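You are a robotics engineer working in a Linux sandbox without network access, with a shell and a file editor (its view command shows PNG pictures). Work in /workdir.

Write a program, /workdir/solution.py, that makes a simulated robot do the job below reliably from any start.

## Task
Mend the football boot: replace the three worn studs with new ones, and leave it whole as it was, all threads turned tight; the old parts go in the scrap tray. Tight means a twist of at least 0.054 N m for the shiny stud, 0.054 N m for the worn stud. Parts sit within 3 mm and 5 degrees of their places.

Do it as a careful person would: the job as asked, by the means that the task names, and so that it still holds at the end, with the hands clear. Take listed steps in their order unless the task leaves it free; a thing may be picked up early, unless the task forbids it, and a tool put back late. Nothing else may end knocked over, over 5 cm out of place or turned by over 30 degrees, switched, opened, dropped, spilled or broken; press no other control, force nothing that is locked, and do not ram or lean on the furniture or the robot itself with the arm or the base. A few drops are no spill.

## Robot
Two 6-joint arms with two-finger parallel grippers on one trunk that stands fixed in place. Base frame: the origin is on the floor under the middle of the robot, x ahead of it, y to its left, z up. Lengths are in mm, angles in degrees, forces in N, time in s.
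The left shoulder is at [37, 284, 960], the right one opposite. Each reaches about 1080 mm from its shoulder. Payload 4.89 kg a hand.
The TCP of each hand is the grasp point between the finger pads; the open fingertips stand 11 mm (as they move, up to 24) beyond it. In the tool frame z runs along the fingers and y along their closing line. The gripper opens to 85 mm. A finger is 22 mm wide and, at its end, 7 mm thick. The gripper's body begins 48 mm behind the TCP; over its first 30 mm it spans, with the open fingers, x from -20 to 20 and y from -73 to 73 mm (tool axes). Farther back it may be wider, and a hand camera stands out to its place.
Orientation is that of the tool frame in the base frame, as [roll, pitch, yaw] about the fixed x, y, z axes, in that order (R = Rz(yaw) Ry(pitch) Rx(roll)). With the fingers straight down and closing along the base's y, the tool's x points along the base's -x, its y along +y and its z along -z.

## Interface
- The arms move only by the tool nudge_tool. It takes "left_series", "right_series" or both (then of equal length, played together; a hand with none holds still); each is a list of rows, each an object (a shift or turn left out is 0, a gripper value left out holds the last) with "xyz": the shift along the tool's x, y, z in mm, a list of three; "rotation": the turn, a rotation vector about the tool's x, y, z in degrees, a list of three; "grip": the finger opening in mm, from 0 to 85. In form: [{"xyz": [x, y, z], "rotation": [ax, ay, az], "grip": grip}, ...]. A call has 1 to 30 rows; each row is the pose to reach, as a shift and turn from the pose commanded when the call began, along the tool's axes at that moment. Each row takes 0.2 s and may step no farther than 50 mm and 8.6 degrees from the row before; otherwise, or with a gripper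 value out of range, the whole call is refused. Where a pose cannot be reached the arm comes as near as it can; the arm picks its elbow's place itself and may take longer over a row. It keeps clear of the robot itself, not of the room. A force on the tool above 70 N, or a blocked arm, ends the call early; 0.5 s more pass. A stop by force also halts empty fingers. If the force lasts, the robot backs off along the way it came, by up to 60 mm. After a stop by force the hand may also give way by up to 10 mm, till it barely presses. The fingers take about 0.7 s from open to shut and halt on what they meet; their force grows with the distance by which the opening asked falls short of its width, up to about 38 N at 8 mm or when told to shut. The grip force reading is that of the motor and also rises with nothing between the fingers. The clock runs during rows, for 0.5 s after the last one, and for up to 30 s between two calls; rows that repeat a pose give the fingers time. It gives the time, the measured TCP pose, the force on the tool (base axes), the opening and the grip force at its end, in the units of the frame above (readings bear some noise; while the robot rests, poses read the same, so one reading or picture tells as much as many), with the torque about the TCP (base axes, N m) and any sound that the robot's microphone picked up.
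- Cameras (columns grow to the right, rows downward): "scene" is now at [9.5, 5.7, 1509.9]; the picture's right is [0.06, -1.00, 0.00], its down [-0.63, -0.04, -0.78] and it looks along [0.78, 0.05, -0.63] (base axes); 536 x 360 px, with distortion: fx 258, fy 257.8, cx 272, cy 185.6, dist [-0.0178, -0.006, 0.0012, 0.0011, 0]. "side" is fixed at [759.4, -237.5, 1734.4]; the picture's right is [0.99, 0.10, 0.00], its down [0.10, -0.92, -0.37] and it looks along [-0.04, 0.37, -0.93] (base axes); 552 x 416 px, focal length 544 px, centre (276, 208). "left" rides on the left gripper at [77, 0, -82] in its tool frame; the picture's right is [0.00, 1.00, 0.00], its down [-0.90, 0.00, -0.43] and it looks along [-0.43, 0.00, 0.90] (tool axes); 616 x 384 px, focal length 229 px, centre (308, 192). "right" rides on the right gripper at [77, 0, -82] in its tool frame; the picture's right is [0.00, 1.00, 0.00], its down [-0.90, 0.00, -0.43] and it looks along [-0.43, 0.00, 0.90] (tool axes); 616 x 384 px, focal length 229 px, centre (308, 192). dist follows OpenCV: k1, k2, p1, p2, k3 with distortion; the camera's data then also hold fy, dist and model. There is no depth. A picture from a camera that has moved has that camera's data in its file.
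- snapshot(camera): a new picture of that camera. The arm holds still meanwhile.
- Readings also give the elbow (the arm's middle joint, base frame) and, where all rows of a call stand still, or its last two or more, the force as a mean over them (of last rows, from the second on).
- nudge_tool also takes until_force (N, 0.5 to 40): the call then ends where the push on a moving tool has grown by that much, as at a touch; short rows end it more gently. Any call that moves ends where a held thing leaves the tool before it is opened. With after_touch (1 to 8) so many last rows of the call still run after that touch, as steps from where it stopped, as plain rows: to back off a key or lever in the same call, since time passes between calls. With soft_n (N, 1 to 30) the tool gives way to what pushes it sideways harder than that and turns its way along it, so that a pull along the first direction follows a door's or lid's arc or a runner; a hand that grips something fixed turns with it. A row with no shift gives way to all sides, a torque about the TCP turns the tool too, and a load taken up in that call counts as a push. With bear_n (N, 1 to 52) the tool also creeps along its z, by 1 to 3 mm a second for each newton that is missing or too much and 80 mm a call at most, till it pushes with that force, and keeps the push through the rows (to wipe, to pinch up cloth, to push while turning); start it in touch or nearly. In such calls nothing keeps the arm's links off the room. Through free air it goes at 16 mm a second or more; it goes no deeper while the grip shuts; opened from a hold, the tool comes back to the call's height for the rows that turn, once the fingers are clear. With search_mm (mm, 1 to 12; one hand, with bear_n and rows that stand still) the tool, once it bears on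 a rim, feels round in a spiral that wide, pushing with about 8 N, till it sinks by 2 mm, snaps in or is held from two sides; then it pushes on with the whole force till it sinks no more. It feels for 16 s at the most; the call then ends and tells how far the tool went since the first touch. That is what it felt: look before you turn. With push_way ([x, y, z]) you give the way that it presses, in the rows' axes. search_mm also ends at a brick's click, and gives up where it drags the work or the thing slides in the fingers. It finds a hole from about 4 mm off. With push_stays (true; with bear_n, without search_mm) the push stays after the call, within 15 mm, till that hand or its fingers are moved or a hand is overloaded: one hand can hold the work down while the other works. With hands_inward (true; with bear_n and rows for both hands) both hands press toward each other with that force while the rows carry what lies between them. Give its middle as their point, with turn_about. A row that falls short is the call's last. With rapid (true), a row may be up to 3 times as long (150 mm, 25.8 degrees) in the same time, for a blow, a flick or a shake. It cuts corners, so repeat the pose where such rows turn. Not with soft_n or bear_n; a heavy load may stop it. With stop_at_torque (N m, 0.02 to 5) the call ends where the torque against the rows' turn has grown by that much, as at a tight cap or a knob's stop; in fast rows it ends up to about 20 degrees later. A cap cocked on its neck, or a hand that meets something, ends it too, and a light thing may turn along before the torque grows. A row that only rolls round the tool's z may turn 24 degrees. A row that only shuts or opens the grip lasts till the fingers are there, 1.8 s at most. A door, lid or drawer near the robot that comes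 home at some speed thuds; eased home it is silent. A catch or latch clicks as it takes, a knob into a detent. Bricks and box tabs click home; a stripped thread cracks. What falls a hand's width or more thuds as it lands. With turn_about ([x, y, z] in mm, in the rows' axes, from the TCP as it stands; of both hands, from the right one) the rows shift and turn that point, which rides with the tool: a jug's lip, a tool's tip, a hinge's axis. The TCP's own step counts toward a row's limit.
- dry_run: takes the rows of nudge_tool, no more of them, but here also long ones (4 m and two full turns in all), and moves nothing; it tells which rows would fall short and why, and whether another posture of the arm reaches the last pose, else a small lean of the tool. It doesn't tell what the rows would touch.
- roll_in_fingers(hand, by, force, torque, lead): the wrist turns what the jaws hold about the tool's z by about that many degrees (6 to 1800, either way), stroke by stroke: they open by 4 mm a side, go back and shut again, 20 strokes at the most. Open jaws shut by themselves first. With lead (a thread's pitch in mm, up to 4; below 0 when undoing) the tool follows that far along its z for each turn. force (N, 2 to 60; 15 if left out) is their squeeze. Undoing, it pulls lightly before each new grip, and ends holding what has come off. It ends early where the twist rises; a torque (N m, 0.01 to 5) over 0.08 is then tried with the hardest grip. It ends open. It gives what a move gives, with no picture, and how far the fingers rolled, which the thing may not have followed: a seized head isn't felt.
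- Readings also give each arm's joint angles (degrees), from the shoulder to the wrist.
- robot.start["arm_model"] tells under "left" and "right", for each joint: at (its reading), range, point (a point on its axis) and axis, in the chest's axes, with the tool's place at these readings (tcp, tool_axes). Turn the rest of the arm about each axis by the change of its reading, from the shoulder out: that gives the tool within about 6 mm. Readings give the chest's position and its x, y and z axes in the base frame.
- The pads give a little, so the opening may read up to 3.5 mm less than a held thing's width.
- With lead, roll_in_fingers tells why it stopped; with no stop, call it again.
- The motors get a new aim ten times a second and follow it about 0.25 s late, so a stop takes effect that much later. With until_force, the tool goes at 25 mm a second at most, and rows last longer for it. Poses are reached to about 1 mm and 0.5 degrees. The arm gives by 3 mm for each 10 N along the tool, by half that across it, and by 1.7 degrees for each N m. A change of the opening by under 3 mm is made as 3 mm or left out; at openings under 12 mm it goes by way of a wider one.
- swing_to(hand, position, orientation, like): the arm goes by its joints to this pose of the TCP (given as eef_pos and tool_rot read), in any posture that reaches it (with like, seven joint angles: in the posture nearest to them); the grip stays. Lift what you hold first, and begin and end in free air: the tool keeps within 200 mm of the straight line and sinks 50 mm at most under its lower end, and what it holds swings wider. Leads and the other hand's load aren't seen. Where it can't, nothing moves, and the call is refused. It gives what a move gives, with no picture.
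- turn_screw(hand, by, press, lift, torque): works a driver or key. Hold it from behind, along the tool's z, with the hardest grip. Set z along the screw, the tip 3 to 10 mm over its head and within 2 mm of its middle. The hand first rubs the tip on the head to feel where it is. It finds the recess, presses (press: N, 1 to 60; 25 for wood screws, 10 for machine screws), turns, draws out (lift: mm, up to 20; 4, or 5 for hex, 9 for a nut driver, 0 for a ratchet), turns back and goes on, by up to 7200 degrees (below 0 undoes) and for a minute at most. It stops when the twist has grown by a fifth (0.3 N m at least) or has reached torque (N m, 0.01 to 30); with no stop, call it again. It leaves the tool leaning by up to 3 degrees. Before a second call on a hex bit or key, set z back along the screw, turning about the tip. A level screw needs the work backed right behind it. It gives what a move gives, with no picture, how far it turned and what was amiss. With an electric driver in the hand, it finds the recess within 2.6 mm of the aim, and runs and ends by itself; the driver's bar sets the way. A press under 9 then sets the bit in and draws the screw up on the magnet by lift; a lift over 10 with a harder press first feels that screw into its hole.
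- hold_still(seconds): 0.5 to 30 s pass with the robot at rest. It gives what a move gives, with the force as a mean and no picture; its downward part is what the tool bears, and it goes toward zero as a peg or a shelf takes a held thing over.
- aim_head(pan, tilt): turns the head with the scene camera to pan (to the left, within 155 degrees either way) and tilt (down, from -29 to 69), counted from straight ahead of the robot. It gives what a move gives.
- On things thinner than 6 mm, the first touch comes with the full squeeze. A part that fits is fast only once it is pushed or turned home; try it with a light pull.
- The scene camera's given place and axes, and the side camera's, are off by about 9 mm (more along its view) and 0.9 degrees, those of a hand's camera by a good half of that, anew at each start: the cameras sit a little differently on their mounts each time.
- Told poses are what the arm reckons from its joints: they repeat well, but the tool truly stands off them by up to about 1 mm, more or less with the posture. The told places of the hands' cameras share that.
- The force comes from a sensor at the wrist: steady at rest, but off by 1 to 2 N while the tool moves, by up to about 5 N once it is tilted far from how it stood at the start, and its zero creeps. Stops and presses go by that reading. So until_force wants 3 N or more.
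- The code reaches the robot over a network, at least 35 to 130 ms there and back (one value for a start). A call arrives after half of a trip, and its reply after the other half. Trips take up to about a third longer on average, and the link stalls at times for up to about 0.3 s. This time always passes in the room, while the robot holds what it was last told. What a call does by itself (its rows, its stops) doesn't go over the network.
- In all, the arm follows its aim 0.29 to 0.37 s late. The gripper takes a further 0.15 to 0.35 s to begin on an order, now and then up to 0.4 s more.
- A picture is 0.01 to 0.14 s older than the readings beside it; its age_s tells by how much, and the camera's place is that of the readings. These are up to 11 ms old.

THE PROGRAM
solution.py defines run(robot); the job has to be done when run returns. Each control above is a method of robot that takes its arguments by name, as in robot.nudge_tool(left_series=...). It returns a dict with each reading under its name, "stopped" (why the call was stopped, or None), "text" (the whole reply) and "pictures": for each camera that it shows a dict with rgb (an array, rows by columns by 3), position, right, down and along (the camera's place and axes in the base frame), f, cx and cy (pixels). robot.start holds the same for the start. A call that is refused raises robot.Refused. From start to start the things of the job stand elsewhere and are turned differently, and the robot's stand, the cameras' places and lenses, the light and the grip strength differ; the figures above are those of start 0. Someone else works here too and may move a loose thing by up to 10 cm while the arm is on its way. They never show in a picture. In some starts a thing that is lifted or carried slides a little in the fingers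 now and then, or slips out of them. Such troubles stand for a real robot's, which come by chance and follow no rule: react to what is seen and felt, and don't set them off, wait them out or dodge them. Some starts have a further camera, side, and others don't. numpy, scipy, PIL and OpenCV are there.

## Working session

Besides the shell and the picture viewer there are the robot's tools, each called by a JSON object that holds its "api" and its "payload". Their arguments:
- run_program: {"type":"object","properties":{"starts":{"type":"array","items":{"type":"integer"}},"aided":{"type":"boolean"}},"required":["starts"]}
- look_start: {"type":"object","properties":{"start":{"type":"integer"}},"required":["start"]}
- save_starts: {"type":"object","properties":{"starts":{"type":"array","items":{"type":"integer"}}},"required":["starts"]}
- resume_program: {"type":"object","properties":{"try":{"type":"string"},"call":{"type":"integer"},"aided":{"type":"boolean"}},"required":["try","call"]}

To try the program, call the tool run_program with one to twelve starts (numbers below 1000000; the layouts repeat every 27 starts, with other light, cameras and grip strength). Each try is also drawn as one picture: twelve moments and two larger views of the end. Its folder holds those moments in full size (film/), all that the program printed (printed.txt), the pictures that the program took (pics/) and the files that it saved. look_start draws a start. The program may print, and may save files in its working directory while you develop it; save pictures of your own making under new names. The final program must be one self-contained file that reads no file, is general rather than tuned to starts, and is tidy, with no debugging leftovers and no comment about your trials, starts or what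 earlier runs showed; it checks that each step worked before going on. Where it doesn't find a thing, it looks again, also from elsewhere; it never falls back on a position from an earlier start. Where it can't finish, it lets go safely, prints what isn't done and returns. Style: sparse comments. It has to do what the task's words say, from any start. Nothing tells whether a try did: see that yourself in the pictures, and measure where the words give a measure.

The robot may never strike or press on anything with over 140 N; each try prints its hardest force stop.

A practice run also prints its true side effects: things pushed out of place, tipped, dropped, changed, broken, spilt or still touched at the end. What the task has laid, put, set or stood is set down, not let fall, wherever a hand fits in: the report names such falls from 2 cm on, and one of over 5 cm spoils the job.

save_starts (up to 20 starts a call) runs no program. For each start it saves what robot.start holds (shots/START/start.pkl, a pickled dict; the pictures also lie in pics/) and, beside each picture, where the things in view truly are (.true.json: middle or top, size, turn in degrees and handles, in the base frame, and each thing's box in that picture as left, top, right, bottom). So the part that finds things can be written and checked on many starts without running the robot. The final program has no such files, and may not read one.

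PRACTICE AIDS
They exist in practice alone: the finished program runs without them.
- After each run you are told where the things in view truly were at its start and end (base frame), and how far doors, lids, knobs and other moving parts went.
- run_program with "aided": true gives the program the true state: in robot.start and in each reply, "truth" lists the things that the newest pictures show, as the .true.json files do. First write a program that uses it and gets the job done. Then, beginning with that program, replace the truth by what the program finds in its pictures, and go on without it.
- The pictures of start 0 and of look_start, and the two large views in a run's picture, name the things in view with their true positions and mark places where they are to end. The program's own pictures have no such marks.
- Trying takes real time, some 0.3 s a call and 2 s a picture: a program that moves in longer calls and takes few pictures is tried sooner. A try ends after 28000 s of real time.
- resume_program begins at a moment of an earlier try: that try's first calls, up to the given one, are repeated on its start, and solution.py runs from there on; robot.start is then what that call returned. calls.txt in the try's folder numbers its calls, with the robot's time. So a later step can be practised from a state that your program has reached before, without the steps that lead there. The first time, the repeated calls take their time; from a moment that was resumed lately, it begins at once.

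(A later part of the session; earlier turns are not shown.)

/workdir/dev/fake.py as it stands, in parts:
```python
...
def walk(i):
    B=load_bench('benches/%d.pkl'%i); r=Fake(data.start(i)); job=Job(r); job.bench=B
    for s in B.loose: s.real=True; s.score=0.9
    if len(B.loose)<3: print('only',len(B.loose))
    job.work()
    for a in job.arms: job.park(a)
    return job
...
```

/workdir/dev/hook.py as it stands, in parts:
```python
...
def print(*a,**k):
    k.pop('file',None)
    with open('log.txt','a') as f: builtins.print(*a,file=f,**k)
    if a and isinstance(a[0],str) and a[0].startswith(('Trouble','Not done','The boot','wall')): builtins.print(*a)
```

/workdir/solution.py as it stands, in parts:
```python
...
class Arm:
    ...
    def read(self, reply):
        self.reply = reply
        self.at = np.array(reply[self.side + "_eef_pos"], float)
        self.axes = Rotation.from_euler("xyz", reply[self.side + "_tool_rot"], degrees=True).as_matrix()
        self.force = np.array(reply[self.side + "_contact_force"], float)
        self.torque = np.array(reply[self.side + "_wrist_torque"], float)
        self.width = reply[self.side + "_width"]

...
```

```bash
cd /workdir && (python -m pyflakes solution.py 2>&1 || true); grep -n "#D\|print(\|open(\|pickle\|truth" solution.py; python - <<'E'
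import ast,re
src=open('/workdir/solution.py').read()
t=ast.parse(src)
names=[n.name for n in ast.walk(t) if isinstance(n,(ast.FunctionDef,ast.ClassDef))]
for n in names:
    if len(re.findall(r'\b'+n+r'\b',src))<2: print('unused',n)
attrs={n.attr for n in ast.walk(t) if isinstance(n,ast.Attribute) and isinstance(n.ctx,ast.Store)}
loads={n.attr for n in ast.walk(t) if isinstance(n,ast.Attribute) and isinstance(n.ctx,ast.Load)}
print('attrs never read',attrs-loads)
for f in ast.walk(t):
    if isinstance(f,ast.FunctionDef):
        st={n.id for n in ast.walk(f) if isinstance(n,ast.Name) and isinstance(n.ctx,ast.Store)}|{a.arg for a in f.args.args}
        ld={n.id for n in ast.walk(f) if isinstance(n,ast.Name) and isinstance(n.ctx,ast.Load)}
        if st-ld-{'_','self'}: print(f.name,st-ld-{'_','self'})
E
cp -r src src_v17; cp solution.py /workdir/dev/final_v17.py
```

```text
python3.13: No module named pyflakes
738:    def footprint(self, name):
744:            mask = self.footprint(name)
760:        levels = {name: (self.mat + rise, cv2.erode(self.footprint(name), disc(rim)) > 0) for name, rise, rim in
762:        taken = sum(self.footprint(name) for name in self.SIZES) + (self.blocks.get("clutter", [1])[0] <= 0)
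890:        known = self.mat_area | cv2.dilate(self.footprint("tray") | self.footprint("rack"), disc(6))
1822:                print("Trouble:", trouble)
1843:                print("Trouble:", trouble)
1864:            print("Trouble:", trouble)
1866:    print("Not done: " + "; ".join(left) if left else "The boot is mended.")
attrs never read {'pieces'}
match {'views'}
pick_up {'merit'}
```

{"api": "run_program", "payload": {"starts": [297,299,300,301,304,305,306,307,320,298,302,303]}}

```text
start 297: the program ran to its end; ended at 1902 s after 912 calls; force stops 0; side effects: none; picture: runs/021_start297/film.png
truly, at the start (base frame, mm): shiny stud middle [826.0, -146.0, 749.0], turned -169.0 degrees; shiny stud middle [716.0, 35.0, 909.0], turned 0.0 degrees; shiny stud middle [831.0, -14.0, 909.0], turned 0.0 degrees; shiny stud middle [860.0, -143.0, 749.0], turned 176.0 degrees; shiny stud middle [819.0, -56.0, 751.0], turned 109.0 degrees; shiny stud middle [891.0, 41.0, 909.0], turned 0.0 degrees; worn stud middle [716.0, -6.0, 906.0], turned 0.0 degrees; worn stud middle [831.0, 44.0, 906.0], turned 0.0 degrees; worn stud middle [891.0, -13.0, 906.0], turned 0.0 degrees; scrap tray top [818.0, 155.0, 745.0], turned 0.0 degrees; brown cream jar middle [674.0, -236.0, 769.0], turned 0.0 degrees; shine brush middle [712.0, -313.0, 768.0], turned 0.0 degrees; black cream jar middle [752.0, -236.0, 769.0], turned 0.0 degrees
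truly, at the end (base frame, mm): shiny stud middle [831.0, 44.0, 909.0], turned -150.0 degrees; shiny stud middle [716.0, 35.0, 909.0], turned 0.0 degrees; shiny stud middle [831.0, -14.0, 909.0], turned 0.0 degrees; shiny stud middle [716.0, -6.0, 909.0], turned -94.0 degrees; shiny stud middle [891.0, -13.0, 909.0], turned -30.0 degrees; shiny stud middle [891.0, 41.0, 909.0], turned 0.0 degrees; worn stud middle [817.0, 154.0, 754.0], turned 90.0 degrees; worn stud middle [850.0, 155.0, 754.0], turned 90.0 degrees; worn stud middle [789.0, 155.0, 753.0], turned 9.0 degrees; scrap tray top [818.0, 155.0, 745.0], turned 0.0 degrees; spacer middle [658.0, -468.0, 757.0], turned -90.0 degrees; thumb nut middle [658.0, -412.0, 747.0], turned -90.0 degrees
truly, parts that move: brown carton right top flap turns from 90 (shut) to 0 (open) degrees: -0 at the start, -0 to -0 on the way, -0 at the end; brown carton right wall turns from 90 (shut) to 0 (open) degrees: 2 at the start, 2 to 2 on the way, 2 at the end; brown carton right bottom flap turns from 90 (shut) to 0 (open) degrees: -0 at the start, -0 to -0 on the way, -0 at the end; brown carton back bottom flap turns from 90 (shut) to 0 (open) degrees: 0 at the start, 0 to 0 on the way, 0 at the end
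The boot is mended.

start 299: the program ran to its end; ended at 1728 s after 812 calls; force stops 0; side effects: none; picture: runs/021_start299/film.png
truly, at the start (base frame, mm): shiny stud middle [773.0, -105.0, 768.0], turned -90.0 degrees; shiny stud middle [716.0, 35.0, 909.0], turned 0.0 degrees; shiny stud middle [831.0, -14.0, 909.0], turned 0.0 degrees; shiny stud middle [887.0, -56.0, 751.0], turned 66.0 degrees; shiny stud middle [863.0, -105.0, 768.0], turned -90.0 degrees; shiny stud middle [891.0, 41.0, 909.0], turned 0.0 degrees; worn stud middle [716.0, -6.0, 906.0], turned 0.0 degrees; worn stud middle [831.0, 44.0, 906.0], turned 0.0 degrees; worn stud middle [891.0, -13.0, 906.0], turned 0.0 degrees; scrap tray top [818.0, 155.0, 745.0], turned 0.0 degrees; brown cream jar middle [674.0, -236.0, 769.0], turned 0.0 degrees; shine brush middle [712.0, -313.0, 768.0], turned 0.0 degrees; black cream jar middle [752.0, -236.0, 769.0], turned 0.0 degrees; thumb nut middle [658.0, -412.0, 747.0], turned -90.0 degrees; spacer middle [658.0, -468.0, 757.0], turned -90.0 degrees
truly, at the end (base frame, mm): shiny stud middle [891.0, -13.0, 909.0], turned -144.0 degrees; shiny stud middle [716.0, 35.0, 909.0], turned 0.0 degrees; shiny stud middle [831.0, -14.0, 909.0], turned 0.0 degrees; shiny stud middle [716.0, -6.0, 909.0], turned 84.0 degrees; shiny stud middle [831.0, 44.0, 909.0], turned -140.0 degrees; shiny stud middle [891.0, 41.0, 909.0], turned 0.0 degrees; worn stud middle [817.0, 155.0, 754.0], turned 90.0 degrees; worn stud middle [848.0, 155.0, 754.0], turned 90.0 degrees; worn stud middle [790.0, 156.0, 753.0], turned 9.0 degrees; scrap tray top [818.0, 155.0, 745.0], turned 0.0 degrees
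truly, parts that move: brown carton right top flap turns from 90 (shut) to 0 (open) degrees: -0 at the start, -0 to -0 on the way, -0 at the end; brown carton right wall turns from 90 (shut) to 0 (open) degrees: 2 at the start, 2 to 2 on the way, 2 at the end; brown carton right bottom flap turns from 90 (shut) to 0 (open) degrees: -0 at the start, -0 to -0 on the way, -0 at the end; brown carton back bottom flap turns from 90 (shut) to 0 (open) degrees: 0 at the start, 0 to 0 on the way, 0 at the end
The boot is mended.

start 300: the program ran to its end; ended at 1659 s after 760 calls; force stops 0; side effects: none; picture: runs/021_start300/film.png
truly, at the start (base frame, mm): shiny stud middle [896.0, -190.0, 749.0], turned -38.0 degrees; shiny stud middle [716.0, -15.0, 909.0], turned 0.0 degrees; shiny stud middle [831.0, -64.0, 909.0], turned 0.0 degrees; shiny stud middle [773.0, -194.0, 749.0], turned -38.0 degrees; shiny stud middle [875.0, -119.0, 749.0], turned 168.0 degrees; shiny stud middle [891.0, -9.0, 909.0], turned 0.0 degrees; worn stud middle [716.0, -56.0, 906.0], turned 0.0 degrees; worn stud middle [831.0, -6.0, 906.0], turned 0.0 degrees; worn stud middle [891.0, -63.0, 906.0], turned 0.0 degrees; scrap tray top [818.0, 105.0, 745.0], turned 0.0 degrees; brown cream jar middle [674.0, -286.0, 769.0], turned 0.0 degrees; shine brush middle [712.0, -363.0, 768.0], turned 0.0 degrees; black cream jar middle [752.0, -286.0, 769.0], turned 0.0 degrees; navy cream jar middle [673.0, 213.0, 761.0], turned -90.0 degrees; thumb nut middle [658.0, -462.0, 747.0], turned -90.0 degrees; dauber brush middle [818.0, -283.0, 787.0], turned -90.0 degrees
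truly, at the end (base frame, mm): shiny stud middle [831.0, -7.0, 909.0], turned 131.0 degrees; shiny stud middle [716.0, -15.0, 909.0], turned 0.0 degrees; shiny stud middle [831.0, -65.0, 909.0], turned 0.0 degrees; shiny stud middle [891.0, -64.0, 909.0], turned -155.0 degrees; shiny stud middle [716.0, -56.0, 909.0], turned -19.0 degrees; shiny stud middle [891.0, -10.0, 909.0], turned 0.0 degrees; worn stud middle [815.0, 102.0, 753.0], turned 124.0 degrees; worn stud middle [847.0, 105.0, 753.0], turned 57.0 degrees; worn stud middle [789.0, 103.0, 753.0], turned -76.0 degrees; scrap tray top [818.0, 105.0, 745.0], turned 0.0 degrees; brown cream jar middle [674.0, -286.0, 769.0], turned 0.0 degrees
truly, parts that move: brown carton right bottom flap turns from 90 (shut) to 0 (open) degrees: -0 at the start, -0 to -0 on the way, -0 at the end; brown carton back bottom flap turns from 90 (shut) to 0 (open) degrees: 0 at the start, 0 to 0 on the way, 0 at the end; brown carton right wall turns from 90 (shut) to 0 (open) degrees: 2 at the start, 2 to 2 on the way, 2 at the end; brown carton right top flap turns from 90 (shut) to 0 (open) degrees: -0 at the start, -0 to -0 on the way, -0 at the end; brown carton back top flap turns from 90 (shut) to 0 (open) degrees: 0 at the start, 0 to 0 on the way, 0 at the end
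The boot is mended.

start 301: the program ran to its end; ended at 1643 s after 746 calls; force stops 0; side effects: none; picture: runs/021_start301/film.png
truly, at the start (base frame, mm): shiny stud middle [784.0, -247.0, 749.0], turned -54.0 degrees; shiny stud middle [716.0, -65.0, 909.0], turned 0.0 degrees; shiny stud middle [831.0, -114.0, 909.0], turned 0.0 degrees; shiny stud middle [903.0, -176.0, 749.0], turned 94.0 degrees; shiny stud middle [901.0, -217.0, 749.0], turned -74.0 degrees; shiny stud middle [891.0, -59.0, 909.0], turned 0.0 degrees; worn stud middle [716.0, -106.0, 906.0], turned 0.0 degrees; worn stud middle [831.0, -56.0, 906.0], turned 0.0 degrees; worn stud middle [891.0, -113.0, 906.0], turned 0.0 degrees; scrap tray top [794.0, 65.0, 745.0], turned 0.0 degrees; brown cream jar middle [674.0, -336.0, 769.0], turned 0.0 degrees
truly, at the end (base frame, mm): shiny stud middle [891.0, -114.0, 909.0], turned -170.0 degrees; shiny stud middle [716.0, -65.0, 909.0], turned 0.0 degrees; shiny stud middle [831.0, -115.0, 909.0], turned 0.0 degrees; shiny stud middle [831.0, -57.0, 909.0], turned -165.0 degrees; shiny stud middle [716.0, -106.0, 909.0], turned 4.0 degrees; shiny stud middle [891.0, -60.0, 909.0], turned 0.0 degrees; worn stud middle [795.0, 64.0, 754.0], turned 104.0 degrees; worn stud middle [826.0, 63.0, 754.0], turned 90.0 degrees; worn stud middle [763.0, 65.0, 753.0], turned -72.0 degrees; scrap tray top [794.0, 65.0, 745.0], turned 0.0 degrees; brown cream jar middle [674.0, -336.0, 769.0], turned 0.0 degrees
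truly, parts that move: brown carton right wall turns from 90 (shut) to 0 (open) degrees: 2 at the start, 2 to 2 on the way, 2 at the end; brown carton back wall turns from 90 (shut) to 0 (open) degrees: 178 at the start, 178 to 178 on the way, 178 at the end; brown carton back bottom flap turns from 90 (shut) to 0 (open) degrees: 0 at the start, 0 to 0 on the way, 0 at the end; brown carton right bottom flap turns from 90 (shut) to 0 (open) degrees: -0 at the start, -0 to -0 on the way, -0 at the end; brown carton right top flap turns from 90 (shut) to 0 (open) degrees: -0 at the start, -0 to -0 on the way, -0 at the end; brown carton back top flap turns from 90 (shut) to 0 (open) degrees: 0 at the start, 0 to 0 on the way, 0 at the end
The boot is mended.

start 304: the program ran to its end; ended at 1639 s after 744 calls; force stops 0; side effects: none; picture: runs/021_start304/film.png
truly, at the start (base frame, mm): shiny stud middle [740.0, -232.0, 749.0], turned -32.0 degrees; shiny stud middle [716.0, -65.0, 909.0], turned 0.0 degrees; shiny stud middle [831.0, -114.0, 909.0], turned 0.0 degrees; shiny stud middle [878.0, -233.0, 749.0], turned -91.0 degrees; shiny stud middle [790.0, -241.0, 749.0], turned -64.0 degrees; shiny stud middle [891.0, -59.0, 909.0], turned 0.0 degrees; worn stud middle [716.0, -106.0, 906.0], turned 0.0 degrees; worn stud middle [831.0, -56.0, 906.0], turned 0.0 degrees; worn stud middle [891.0, -113.0, 906.0], turned 0.0 degrees; scrap tray top [838.0, 64.0, 745.0], turned -2.0 degrees; brown cream jar middle [674.0, -336.0, 769.0], turned 0.0 degrees; shine brush middle [712.0, -413.0, 768.0], turned 0.0 degrees; black cream jar middle [752.0, -336.0, 769.0], turned 0.0 degrees; dauber brush middle [818.0, -333.0, 787.0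], turned -90.0 degrees; dauber brush middle [818.0, -413.0, 787.0], turned -90.0 degrees; thumb nut middle [658.0, -512.0, 747.0], turned -90.0 degrees
truly, at the end (base frame, mm): shiny stud middle [891.0, -114.0, 909.0], turned -166.0 degrees; shiny stud middle [716.0, -65.0, 909.0], turned 0.0 degrees; shiny stud middle [831.0, -115.0, 909.0], turned 0.0 degrees; shiny stud middle [716.0, -106.0, 909.0], turned -4.0 degrees; shiny stud middle [831.0, -57.0, 909.0], turned -164.0 degrees; shiny stud middle [891.0, -60.0, 909.0], turned 0.0 degrees; worn stud middle [834.0, 59.0, 753.0], turned 119.0 degrees; worn stud middle [867.0, 61.0, 753.0], turned 106.0 degrees; worn stud middle [808.0, 66.0, 753.0], turned -75.0 degrees; scrap tray top [838.0, 64.0, 745.0], turned -2.0 degrees; brown cream jar middle [674.0, -336.0, 769.0], turned 0.0 degrees
truly, parts that move: brown carton right wall turns from 90 (shut) to 0 (open) degrees: 2 at the start, 2 to 2 on the way, 2 at the end; brown carton right bottom flap turns from 90 (shut) to 0 (open) degrees: -0 at the start, -0 to -0 on the way, -0 at the end; brown carton back bottom flap turns from 90 (shut) to 0 (open) degrees: 0 at the start, 0 to 0 on the way, 0 at the end; brown carton right top flap turns from 90 (shut) to 0 (open) degrees: -0 at the start, -0 to -0 on the way, -0 at the end
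The boot is mended.

start 305: the program ran to its end; ended at 1609 s after 731 calls; force stops 0; side effects: none; picture: runs/021_start305/film.png
truly, at the start (base frame, mm): shiny stud middle [733.0, -83.0, 749.0], turned 100.0 degrees; shiny stud middle [716.0, 35.0, 909.0], turned 0.0 degrees; shiny stud middle [831.0, -14.0, 909.0], turned 0.0 degrees; shiny stud middle [881.0, -68.0, 750.0], turned -87.0 degrees; shiny stud middle [863.0, -105.0, 768.0], turned -90.0 degrees; shiny stud middle [891.0, 41.0, 909.0], turned 0.0 degrees; worn stud middle [716.0, -6.0, 906.0], turned 0.0 degrees; worn stud middle [831.0, 44.0, 906.0], turned 0.0 degrees; worn stud middle [891.0, -13.0, 906.0], turned 0.0 degrees; scrap tray top [843.0, 159.0, 745.0], turned -4.0 degrees; brown cream jar middle [674.0, -236.0, 769.0], turned 0.0 degrees; shine brush middle [712.0, -313.0, 768.0], turned 0.0 degrees; black cream jar middle [752.0, -236.0, 769.0], turned 0.0 degrees; thumb nut middle [658.0, -412.0, 747.0], turned -90.0 degrees; spacer middle [658.0, -468.0, 757.0], turned -90.0 degrees; dauber brush middle [818.0, -313.0, 787.0], turned -90.0 degrees
truly, at the end (base frame, mm): shiny stud middle [831.0, 44.0, 909.0], turned -150.0 degrees; shiny stud middle [716.0, 35.0, 909.0], turned 0.0 degrees; shiny stud middle [831.0, -14.0, 909.0], turned 0.0 degrees; shiny stud middle [716.0, -6.0, 909.0], turned -10.0 degrees; shiny stud middle [891.0, -13.0, 909.0], turned -155.0 degrees; shiny stud middle [891.0, 41.0, 909.0], turned 0.0 degrees; worn stud middle [843.0, 160.0, 754.0], turned 75.0 degrees; worn stud middle [877.0, 156.0, 754.0], turned 90.0 degrees; worn stud middle [815.0, 158.0, 753.0], turned 55.0 degrees; scrap tray top [843.0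, 159.0, 745.0], turned -4.0 degrees; thumb nut middle [658.0, -412.0, 747.0], turned -90.0 degrees; spacer middle [658.0, -468.0, 757.0], turned -90.0 degrees
truly, parts that move: brown carton right bottom flap turns from 90 (shut) to 0 (open) degrees: -0 at the start, -0 to -0 on the way, -0 at the end; brown carton back bottom flap turns from 90 (shut) to 0 (open) degrees: 0 at the start, 0 to 0 on the way, 0 at the end; brown carton right wall turns from 90 (shut) to 0 (open) degrees: 2 at the start, 2 to 2 on the way, 2 at the end; brown carton right top flap turns from 90 (shut) to 0 (open) degrees: -0 at the start, -0 to -0 on the way, -0 at the end; brown carton back top flap turns from 90 (shut) to 0 (open) degrees: 0 at the start, 0 to 0 on the way, 0 at the end
The boot is mended.

start 306: the program ran to its end; ended at 1685 s after 785 calls; force stops 0; side effects: none; picture: runs/021_start306/film.png
truly, at the start (base frame, mm): shiny stud middle [775.0, -143.0, 749.0], turned 71.0 degrees; shiny stud middle [716.0, 35.0, 909.0], turned 0.0 degrees; shiny stud middle [831.0, -14.0, 909.0], turned 0.0 degrees; shiny stud middle [730.0, -117.0, 749.0], turned -38.0 degrees; shiny stud middle [827.0, -66.0, 749.0], turned 57.0 degrees; shiny stud middle [891.0, 41.0, 909.0], turned 0.0 degrees; worn stud middle [716.0, -6.0, 906.0], turned 0.0 degrees; worn stud middle [831.0, 44.0, 906.0], turned 0.0 degrees; worn stud middle [891.0, -13.0, 906.0], turned 0.0 degrees; scrap tray top [844.0, 155.0, 745.0], turned 1.0 degrees; brown cream jar middle [674.0, -236.0, 769.0], turned 0.0 degrees; navy cream jar middle [673.0, 263.0, 761.0], turned -90.0 degrees; shine brush middle [712.0, -313.0, 768.0], turned 0.0 degrees; black cream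 jar middle [752.0, -236.0, 769.0], turned 0.0 degrees; football boot middle [818.0, 15.0, 822.0], turned 0.0 degrees; suede brush middle [783.0, 263.0, 760.0], turned -2.0 degrees
truly, at the end (base frame, mm): shiny stud middle [831.0, 43.0, 909.0], turned -151.0 degrees; shiny stud middle [716.0, 35.0, 909.0], turned 0.0 degrees; shiny stud middle [831.0, -15.0, 909.0], turned 0.0 degrees; shiny stud middle [891.0, -15.0, 909.0], turned -149.0 degrees; shiny stud middle [716.0, -6.0, 909.0], turned -80.0 degrees; shiny stud middle [891.0, 39.0, 909.0], turned 0.0 degrees; worn stud middle [844.0, 154.0, 754.0], turned 90.0 degrees; worn stud middle [876.0, 156.0, 754.0], turned 90.0 degrees; worn stud middle [815.0, 153.0, 753.0], turned 27.0 degrees; scrap tray top [844.0, 155.0, 745.0], turned 1.0 degrees; spacer middle [658.0, -468.0, 757.0], turned -90.0 degrees
truly, parts that move: brown carton right bottom flap turns from 90 (shut) to 0 (open) degrees: -0 at the start, -0 to -0 on the way, -0 at the end; brown carton right top flap turns from 90 (shut) to 0 (open) degrees: -0 at the start, -0 to -0 on the way, -0 at the end; brown carton right wall turns from 90 (shut) to 0 (open) degrees: 2 at the start, 2 to 2 on the way, 2 at the end
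The boot is mended.

start 307: the program ran to its end; ended at 1622 s after 751 calls; force stops 0; side effects: none; picture: runs/021_start307/film.png
truly, at the start (base frame, mm): shiny stud middle [884.0, -126.0, 752.0], turned -84.0 degrees; shiny stud middle [716.0, 35.0, 909.0], turned 0.0 degrees; shiny stud middle [831.0, -14.0, 909.0], turned 0.0 degrees; shiny stud middle [814.0, -149.0, 749.0], turned -68.0 degrees; shiny stud middle [759.0, -137.0, 749.0], turned 29.0 degrees; shiny stud middle [891.0, 41.0, 909.0], turned 0.0 degrees; worn stud middle [716.0, -6.0, 906.0], turned 0.0 degrees; worn stud middle [831.0, 44.0, 906.0], turned 0.0 degrees; worn stud middle [891.0, -13.0, 906.0], turned 0.0 degrees; scrap tray top [818.0, 155.0, 745.0], turned 0.0 degrees; brown cream jar middle [674.0, -236.0, 769.0], turned 0.0 degrees; shine brush middle [712.0, -313.0, 768.0], turned 0.0 degrees
truly, at the end (base frame, mm): shiny stud middle [716.0, -6.0, 909.0], turned -92.0 degrees; shiny stud middle [716.0, 35.0, 909.0], turned 0.0 degrees; shiny stud middle [831.0, -14.0, 909.0], turned 0.0 degrees; shiny stud middle [831.0, 44.0, 909.0], turned -151.0 degrees; shiny stud middle [891.0, -13.0, 909.0], turned -139.0 degrees; shiny stud middle [891.0, 41.0, 909.0], turned 0.0 degrees; worn stud middle [818.0, 154.0, 754.0], turned 90.0 degrees; worn stud middle [849.0, 155.0, 754.0], turned 90.0 degrees; worn stud middle [790.0, 157.0, 753.0], turned 9.0 degrees; scrap tray top [818.0, 155.0, 745.0], turned 0.0 degrees
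truly, parts that move: brown carton right top flap turns from 90 (shut) to 0 (open) degrees: -0 at the start, -0 to -0 on the way, -0 at the end; brown carton right wall turns from 90 (shut) to 0 (open) degrees: 2 at the start, 2 to 2 on the way, 2 at the end; brown carton right bottom flap turns from 90 (shut) to 0 (open) degrees: -0 at the start, -0 to -0 on the way, -0 at the end; brown carton back bottom flap turns from 90 (shut) to 0 (open) degrees: 0 at the start, 0 to 0 on the way, 0 at the end
The boot is mended.

start 320: the program ran to its end; ended at 1784 s after 827 calls; force stops 0; side effects: none; picture: runs/021_start320/film.png
truly, at the start (base frame, mm): shiny stud middle [715.0, -129.0, 749.0], turned -120.0 degrees; shiny stud middle [716.0, 35.0, 909.0], turned 0.0 degrees; shiny stud middle [831.0, -14.0, 909.0], turned 0.0 degrees; shiny stud middle [818.0, -105.0, 768.0], turned -90.0 degrees; shiny stud middle [903.0, -119.0, 749.0], turned -154.0 degrees; shiny stud middle [891.0, 41.0, 909.0], turned 0.0 degrees; worn stud middle [716.0, -6.0, 906.0], turned 0.0 degrees; worn stud middle [831.0, 44.0, 906.0], turned 0.0 degrees; worn stud middle [891.0, -13.0, 906.0], turned 0.0 degrees; scrap tray top [818.0, 155.0, 745.0], turned 0.0 degrees; brown cream jar middle [674.0, -236.0, 769.0], turned 0.0 degrees; shine brush middle [712.0, -313.0, 768.0], turned 0.0 degrees; black cream jar middle [752.0, -236.0, 769.0], turned 0.0 degrees
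truly, at the end (base frame, mm): shiny stud middle [831.0, 44.0, 909.0], turned 23.0 degrees; shiny stud middle [716.0, 35.0, 909.0], turned 0.0 degrees; shiny stud middle [831.0, -14.0, 909.0], turned 0.0 degrees; shiny stud middle [891.0, -13.0, 909.0], turned -155.0 degrees; shiny stud middle [716.0, -6.0, 909.0], turned -96.0 degrees; shiny stud middle [891.0, 41.0, 909.0], turned 0.0 degrees; worn stud middle [817.0, 154.0, 754.0], turned 90.0 degrees; worn stud middle [849.0, 155.0, 754.0], turned 90.0 degrees; worn stud middle [790.0, 156.0, 753.0], turned 9.0 degrees; scrap tray top [818.0, 155.0, 745.0], turned 0.0 degrees; spacer middle [658.0, -468.0, 757.0], turned -90.0 degrees; thumb nut middle [658.0, -412.0, 747.0], turned -90.0 degrees
truly, parts that move: brown carton right top flap turns from 90 (shut) to 0 (open) degrees: -0 at the start, -0 to -0 on the way, -0 at the end; brown carton right wall turns from 90 (shut) to 0 (open) degrees: 2 at the start, 2 to 2 on the way, 2 at the end; brown carton right bottom flap turns from 90 (shut) to 0 (open) degrees: -0 at the start, -0 to -0 on the way, -0 at the end
The boot is mended.

start 298: the program ran to its end; ended at 4452 s after 1964 calls; force stops 0; side effects: none; picture: runs/021_start298/film.png
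truly, at the start (base frame, mm): shiny stud middle [903.0, -16.0, 749.0], turned 97.0 degrees; shiny stud middle [716.0, 135.0, 909.0], turned 0.0 degrees; shiny stud middle [831.0, 86.0, 909.0], turned 0.0 degrees; shiny stud middle [884.0, 43.0, 749.0], turned 79.0 degrees; shiny stud middle [732.0, 36.0, 749.0], turned 125.0 degrees; shiny stud middle [891.0, 141.0, 909.0], turned 0.0 degrees; worn stud middle [716.0, 94.0, 906.0], turned 0.0 degrees; worn stud middle [831.0, 144.0, 906.0], turned 0.0 degrees; worn stud middle [891.0, 87.0, 906.0], turned 0.0 degrees; scrap tray top [835.0, 258.0, 745.0], turned 0.0 degrees; navy cream jar middle [673.0, 363.0, 761.0], turned -90.0 degrees; brown cream jar middle [674.0, -136.0, 769.0], turned 0.0 degrees; football boot middle [819.0, 115.0, 822.0], turned 0.0 degrees; shine brush middle [712.0, -213.0, 768.0], turned 0.0 degrees; suede brush middle [783.0, 363.0, 760.0], turned -2.0 degrees; thumb nut middle [658.0, -312.0, 747.0], turned -90.0 degrees
truly, at the end (base frame, mm): shiny stud middle [932.0, 73.0, 749.0], turned 75.0 degrees; shiny stud middle [716.0, 135.0, 909.0], turned 0.0 degrees; shiny stud middle [831.0, 86.0, 909.0], turned 0.0 degrees; shiny stud middle [831.0, 144.0, 909.0], turned 138.0 degrees; shiny stud middle [891.0, 86.0, 909.0], turned 44.0 degrees; shiny stud middle [891.0, 140.0, 909.0], turned 0.0 degrees; worn stud middle [834.0, 258.0, 754.0], turned 90.0 degrees; worn stud middle [865.0, 258.0, 754.0], turned 90.0 degrees; worn stud middle [808.0, 256.0, 753.0], turned -24.0 degrees; scrap tray top [835.0, 258.0, 745.0], turned 0.0 degrees; spacer middle [658.0, -368.0, 757.0], turned -90.0 degrees; navy cream jar middle [673.0, 363.0, 761.0], turned -90.0 degrees; sole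 brush middle [663.0, -465.0, 760.0], turned -88.0 degrees
truly, parts that move: brown carton right top flap turns from 90 (shut) to 0 (open) degrees: -0 at the start, -0 to -0 on the way, -0 at the end; brown carton right wall turns from 90 (shut) to 0 (open) degrees: 2 at the start, 2 to 2 on the way, 2 at the end; brown carton right bottom flap turns from 90 (shut) to 0 (open) degrees: -0 at the start, -0 to -0 on the way, -0 at the end; brown carton back bottom flap turns from 90 (shut) to 0 (open) degrees: 0 at the start, 0 to 0 on the way, 0 at the end
Trouble: the fingers did not get round a stud
Trouble: a stud slipped out of the fingers
Trouble: a stud slipped out of the fingers
Trouble: no stud is where it was seen
Trouble: no stud is where it was seen
Trouble: no stud is where it was seen
Trouble: no stud is where it was seen
Trouble: no stud is where it was seen
Trouble: no stud is where it was seen
Trouble: no stud is where it was seen
Trouble: no stud is where it was seen
Not done: a socket is empty

start 302: the program ran to its end; ended at 1682 s after 762 calls; force stops 0; side effects: none; picture: runs/021_start302/film.png
truly, at the start (base frame, mm): shiny stud middle [781.0, -245.0, 749.0], turned -176.0 degrees; shiny stud middle [716.0, -65.0, 909.0], turned 0.0 degrees; shiny stud middle [831.0, -114.0, 909.0], turned 0.0 degrees; shiny stud middle [794.0, -164.0, 749.0], turned -116.0 degrees; shiny stud middle [852.0, -246.0, 749.0], turned -122.0 degrees; shiny stud middle [891.0, -59.0, 909.0], turned 0.0 degrees; worn stud middle [716.0, -106.0, 906.0], turned 0.0 degrees; worn stud middle [831.0, -56.0, 906.0], turned 0.0 degrees; worn stud middle [891.0, -113.0, 906.0], turned 0.0 degrees; scrap tray top [818.0, 55.0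, 745.0], turned 0.0 degrees; brown cream jar middle [674.0, -336.0, 769.0], turned 0.0 degrees; navy cream jar middle [673.0, 163.0, 761.0], turned -90.0 degrees
truly, at the end (base frame, mm): shiny stud middle [891.0, -114.0, 909.0], turned -165.0 degrees; shiny stud middle [716.0, -65.0, 909.0], turned 0.0 degrees; shiny stud middle [831.0, -114.0, 909.0], turned 0.0 degrees; shiny stud middle [716.0, -106.0, 909.0], turned -8.0 degrees; shiny stud middle [831.0, -56.0, 909.0], turned -163.0 degrees; shiny stud middle [891.0, -60.0, 909.0], turned 0.0 degrees; worn stud middle [819.0, 55.0, 754.0], turned 90.0 degrees; worn stud middle [846.0, 52.0, 753.0], turned 106.0 degrees; worn stud middle [784.0, 53.0, 754.0], turned -75.0 degrees; scrap tray top [818.0, 55.0, 745.0], turned 0.0 degrees; brown cream jar middle [674.0, -336.0, 769.0], turned 0.0 degrees
truly, parts that move: brown carton right wall turns from 90 (shut) to 0 (open) degrees: 2 at the start, 2 to 2 on the way, 2 at the end; brown carton right bottom flap turns from 90 (shut) to 0 (open) degrees: -0 at the start, -0 to -0 on the way, -0 at the end; brown carton back bottom flap turns from 90 (shut) to 0 (open) degrees: 0 at the start, 0 to 0 on the way, 0 at the end; brown carton right top flap turns from 90 (shut) to 0 (open) degrees: -0 at the start, -0 to -0 on the way, -0 at the end; brown carton back top flap turns from 90 (shut) to 0 (open) degrees: 0 at the start, 0 to 0 on the way, 0 at the end
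The boot is mended.

start 303: the program ran to its end; ended at 1955 s after 912 calls; force stops 0; side effects: none; picture: runs/021_start303/film.png
truly, at the start (base frame, mm): shiny stud middle [904.0, -141.0, 749.0], turned -50.0 degrees; shiny stud middle [716.0, 35.0, 909.0], turned 0.0 degrees; shiny stud middle [831.0, -14.0, 909.0], turned 0.0 degrees; shiny stud middle [818.0, -105.0, 768.0], turned -90.0 degrees; shiny stud middle [899.0, -73.0, 749.0], turned -27.0 degrees; shiny stud middle [891.0, 41.0, 909.0], turned 0.0 degrees; worn stud middle [716.0, -6.0, 906.0], turned 0.0 degrees; worn stud middle [831.0, 44.0, 906.0], turned 0.0 degrees; worn stud middle [891.0, -13.0, 906.0], turned 0.0 degrees; scrap tray top [847.0, 160.0, 745.0], turned 1.0 degrees; brown cream jar middle [674.0, -236.0, 769.0], turned 0.0 degrees; shine brush middle [712.0, -313.0, 768.0], turned 0.0 degrees; thumb nut middle [658.0, -412.0, 747.0], turned -90.0 degrees; black cream jar middle [752.0, -236.0, 769.0], turned 0.0 degrees
truly, at the end (base frame, mm): shiny stud middle [831.0, 43.0, 909.0], turned 159.0 degrees; shiny stud middle [716.0, 36.0, 909.0], turned -1.0 degrees; shiny stud middle [831.0, -15.0, 909.0], turned -1.0 degrees; shiny stud middle [891.0, -14.0, 909.0], turned -145.0 degrees; shiny stud middle [716.0, -5.0, 909.0], turned -95.0 degrees; shiny stud middle [891.0, 40.0, 909.0], turned -1.0 degrees; worn stud middle [847.0, 159.0, 754.0], turned 90.0 degrees; worn stud middle [881.0, 160.0, 754.0], turned 90.0 degrees; worn stud middle [818.0, 158.0, 753.0], turned -39.0 degrees; scrap tray top [848.0, 160.0, 745.0], turned 1.0 degrees
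truly, parts that move: brown carton right top flap turns from 90 (shut) to 0 (open) degrees: -0 at the start, -0 to -0 on the way, -0 at the end; brown carton right wall turns from 90 (shut) to 0 (open) degrees: 2 at the start, 2 to 2 on the way, 2 at the end; brown carton right bottom flap turns from 90 (shut) to 0 (open) degrees: -0 at the start, -0 to -0 on the way, -0 at the end; brown carton back bottom flap turns from 90 (shut) to 0 (open) degrees: 0 at the start, 0 to 0 on the way, 0 at the end
Trouble: the fingers did not get round a stud
Trouble: a new stud does not take the thread
The boot is mended.
```

View /workdir/runs/021_start298/film.png

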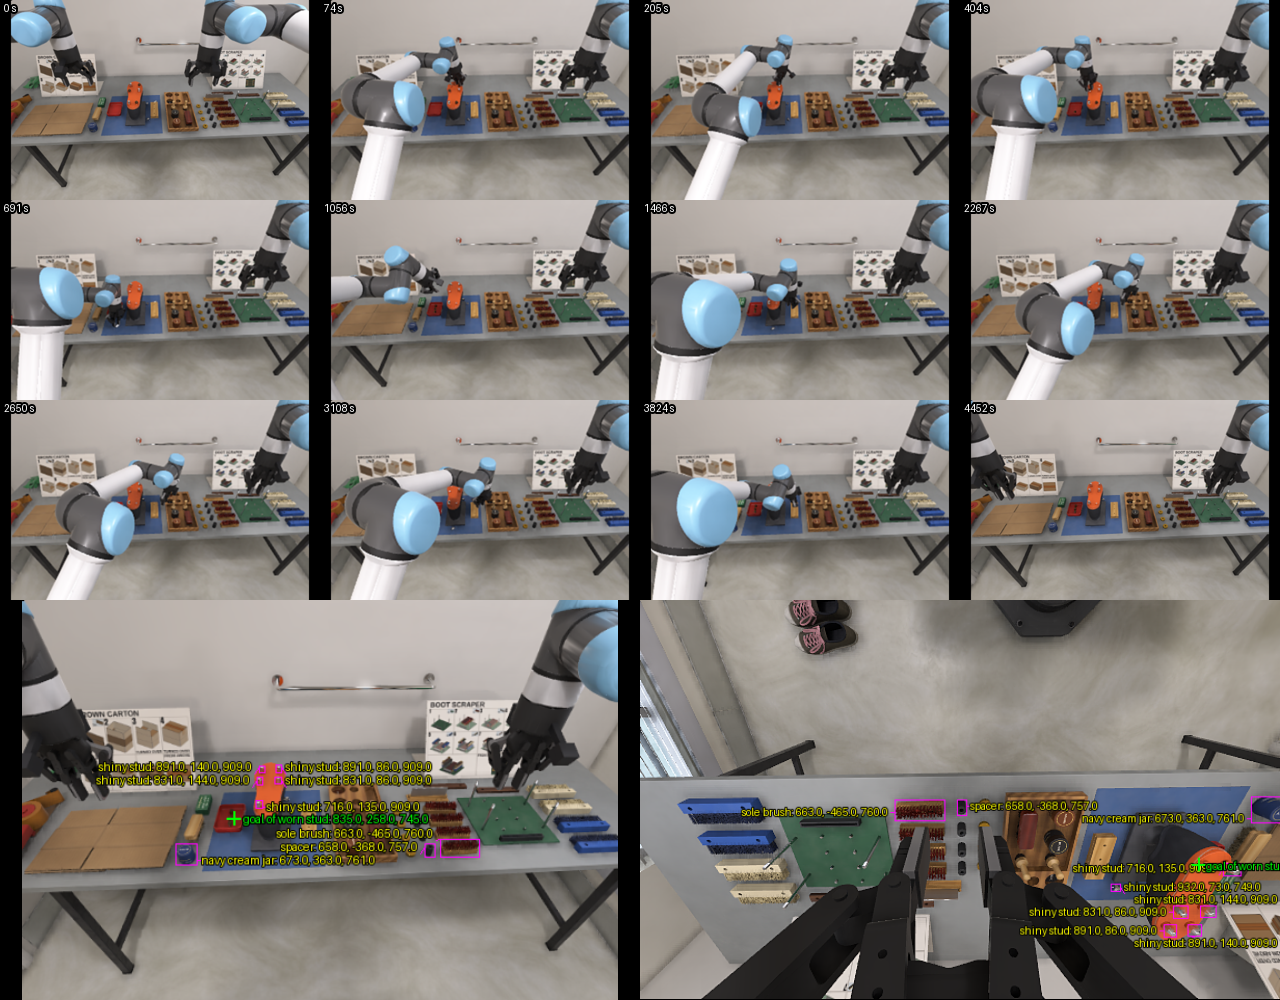

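```bash
cd /workdir; ls runs/021_start298 runs/021_start298/film; ls runs/021_start298/pics | wc -l; sed -n 1,5p runs/021_start298/calls.txt; sed -n 885,1005p solution.py
```

```text
runs/021_start298:
calls.txt
film
film.png
pics
printed.txt
solution.py

runs/021_start298/film:
00_0s.png
01_74s.png
02_205s.png
03_404s.png
04_691s.png
05_1056s.png
06_1466s.png
07_2267s.png
08_2650s.png
09_3108s.png
10_3824s.png
11_4452s.png
1468
1 0.1 s snapshot
2 2.0 s nudge_tool
3 2.9 s nudge_tool
4 5.5 s nudge_tool
5 5.6 s snapshot
        patches = [o for o in outlines(tinted(picture, "mat") & (count > 0), 2, 3) if cv2.contourArea(o) > 8000]
        if not patches:
            raise Trouble("the mat is not to be seen")
        self.mat_area = self.area([cv2.convexHull(np.vstack(patches))[:, 0] + self.corner])
        self.brink = cv2.distanceTransform(1 - cv2.erode(self.mat_area, disc(45)), cv2.DIST_L2, 5)
        known = self.mat_area | cv2.dilate(self.footprint("tray") | self.footprint("rack"), disc(6))
        beyond = (cv2.dilate(known, disc(4)) == 0) & (count > 0)
        shade = np.log(cv2.blur(picture, (3, 3)) + 8.0)
        shade -= np.median(shade[beyond & (cv2.dilate(self.mat_area, disc(25)) > 0)], 0)
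        other = beyond & ((np.ptp(shade, axis=2) > 0.3) | (shade.mean(2) < -0.9))
        clutter = self.area([o + self.corner for o in outlines(other, 3, 5) if cv2.contourArea(o) > 700])
        self.block("clutter", clutter, self.mat + 45)
        self.block("tall clutter", cv2.erode(clutter, disc(24)), self.mat + 90)

    def stud_spots(self, views, place, radius):
        """Places, the likeliest first, around which the views show a ring of edges of a stud's size."""
        y, x = np.mgrid[-15:16, -15:16]
        far, around = np.hypot(x, y), np.arctan2(y, x)
        arcs = [np.exp(-((far - 8.3) / 2.0) ** 2 / 2 + 6 * np.cos(around - k * np.pi / 4)) for k in range(8)]
        spots, near = [], self.area([place + ring(radius, 0, 24)]) > 0
        for name, (z, area) in self.supports().items():
            if not (area & near).any() or (name == "boot") != (place[2] > self.boss - 50):
                continue
            total = count = 0.0
            for view in views:
                seen = cv2.erode(self.plan(view, self.unhidden(view, z), z + 9), disc(3)) == 255
                total, count = total + edge_field(self.plan(view, view.rgb, z + 9)) * seen[..., None], count + seen
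            edges = (total / (count[..., None] + 0.7)).astype(np.float32)
            sectors = np.sort([sum(cv2.filter2D(edges[..., k], -1, arc * wave(2 * around) / arc.sum())
                                   for k, wave in enumerate((np.cos, np.sin))) for arc in arcs], 0)
            value = sectors[1:5].mean(0) * (area & near)
            spots += [(value[y, x], np.r_[self.corner + (x, y), z], name) for x, y in peaks(value, 9, 0.04)]
        return [spot[1:] for spot in sorted(spots, key=lambda spot: -spot[0])]

    def loose_stud(self, views, spot, support):
        near = self.seeing(views, spot + 8 * UP, 5)
        shapes = [shape for shape in (NEW, WORN) if len(near) > 1 and fit_loose_stud(near, spot, shape, False).score > self.bar - 0.19]
        if shapes:
            stud = self.lying(max((fit_loose_stud(near, spot, shape) for shape in shapes), key=lambda f: f.score), support, spot[2])
            doubted = any(length(stud.middle - place) < 15 for place in self.phantoms)
            return stud if stud.score > (0.76 if doubted else self.bar) else None

    def lying(self, stud, support, level):
        stud.support, stud.level, stud.middle = support, level, stud.at(stud.shape.middle)
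        stud.tries = sum(length(stud.middle - place) < 8 for place in self.awkward)
        return stud

    def enter_in_socket(self, stud):
        """If a stud stands in a socket that was thought empty, it is entered there."""
        for socket in self.sockets:
            if socket.state == "empty" and stud.axes[2, 2] > 0.95 and length(stud.place - socket.place - 2 * UP) < 6.5:
                socket.state, socket.flat = "started" if stud.shape is NEW else "worn", bearing(stud.axes[:, 0])
                return True
        return False

    def find_loose(self, views, place, radius):
        """Renews what is known of the loose studs around a place."""
        found = []
        for spot, support in self.stud_spots(views, place, radius)[:int(radius / 10) + 2]:
            if all(length(spot + 8 * UP - stud.middle) > 13 or stud.score < 0.7 for stud in found):
                found += filter(None, [self.loose_stud(views, spot, support)])
        found = [stud for stud in best_apart(found, 13) if not self.enter_in_socket(stud)]
        kept = [stud for stud in self.loose if length(stud.middle - place) > radius - 10
                and all(length(stud.middle - other.middle) > 13 for other in found)]
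        self.loose = kept + [stud for stud in found if stud.shape is NEW or stud.support != "tray"]
        return found


# ---------------------------------------------------------------- planning

NARROW, HOVER = 28.0, 30.0      # the fingers' usual opening, and the height from which they come down


def leaning_hands(yaws, leans):
    """Hand orientations: each yaw with each lean toward each side."""
    yaw, lean, way = np.vstack([grid(yaws, [lean], range(0, 360, 30) if lean else [0]) for lean in leans]).T
    return turn(heading(way), lean) @ hand_axes(yaw)


def placed(local, P, R):
    return P[:, None].astype(np.float32) + local.astype(np.float32) @ R.transpose(0, 2, 1).astype(np.float32)


def lowest(R, opening):
    """The height of the hand's lowest point over the TCP."""
    balls = hand_balls(opening, 60)
    return (R[:, 2] @ balls[:, :3].T - balls[:, 3]).min(1)


def way_in(R):
    """The way nearest to straight down that runs along the pads."""
    return unit(R[..., 2, 1:2] * R[..., 1] - UP)


def runs(good):
    """For each place in a ring of flags, how many in a row are set from there on."""
    twice = np.r_[good, good, False]
    return np.array([min(np.argmin(twice[k:]), len(good)) for k in range(len(good))])


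class Planner:
    """Chooses poses and ways that an arm reaches and that keep off the things on the bench."""

    def __init__(self, bench, arm):
        self.bench, self.arm = bench, arm

    def clearance(self, P, R, opening, spacing=11, skip=(), held=None, table=True):
        balls = hand_balls(round(opening), spacing)
        if held:
            balls = np.vstack([balls, np.c_[held.at(held.shape.hull), np.zeros(len(held.shape.hull))]])
        least = []
        for k in range(0, len(P), 500):
            points = placed(balls[:, :3], P[k:k + 500], R[k:k + 500])
            room = self.bench.room(points, skip)
            room = np.minimum(room, points[..., 2] - self.bench.mat) if table else room
            links = self.arm.posture(P[k:k + 500], R[k:k + 500])[2]
            links = np.minimum(self.bench.room(links, skip), links[..., 2] - self.bench.mat)
            least.append(np.minimum((room - balls[:, 3]).min(1), np.where(links < 60, 2 * (links - 54), 60).min(1)))
        return np.concatenate(least) if least else np.zeros(0)

    def route(self, goal, opening):
```

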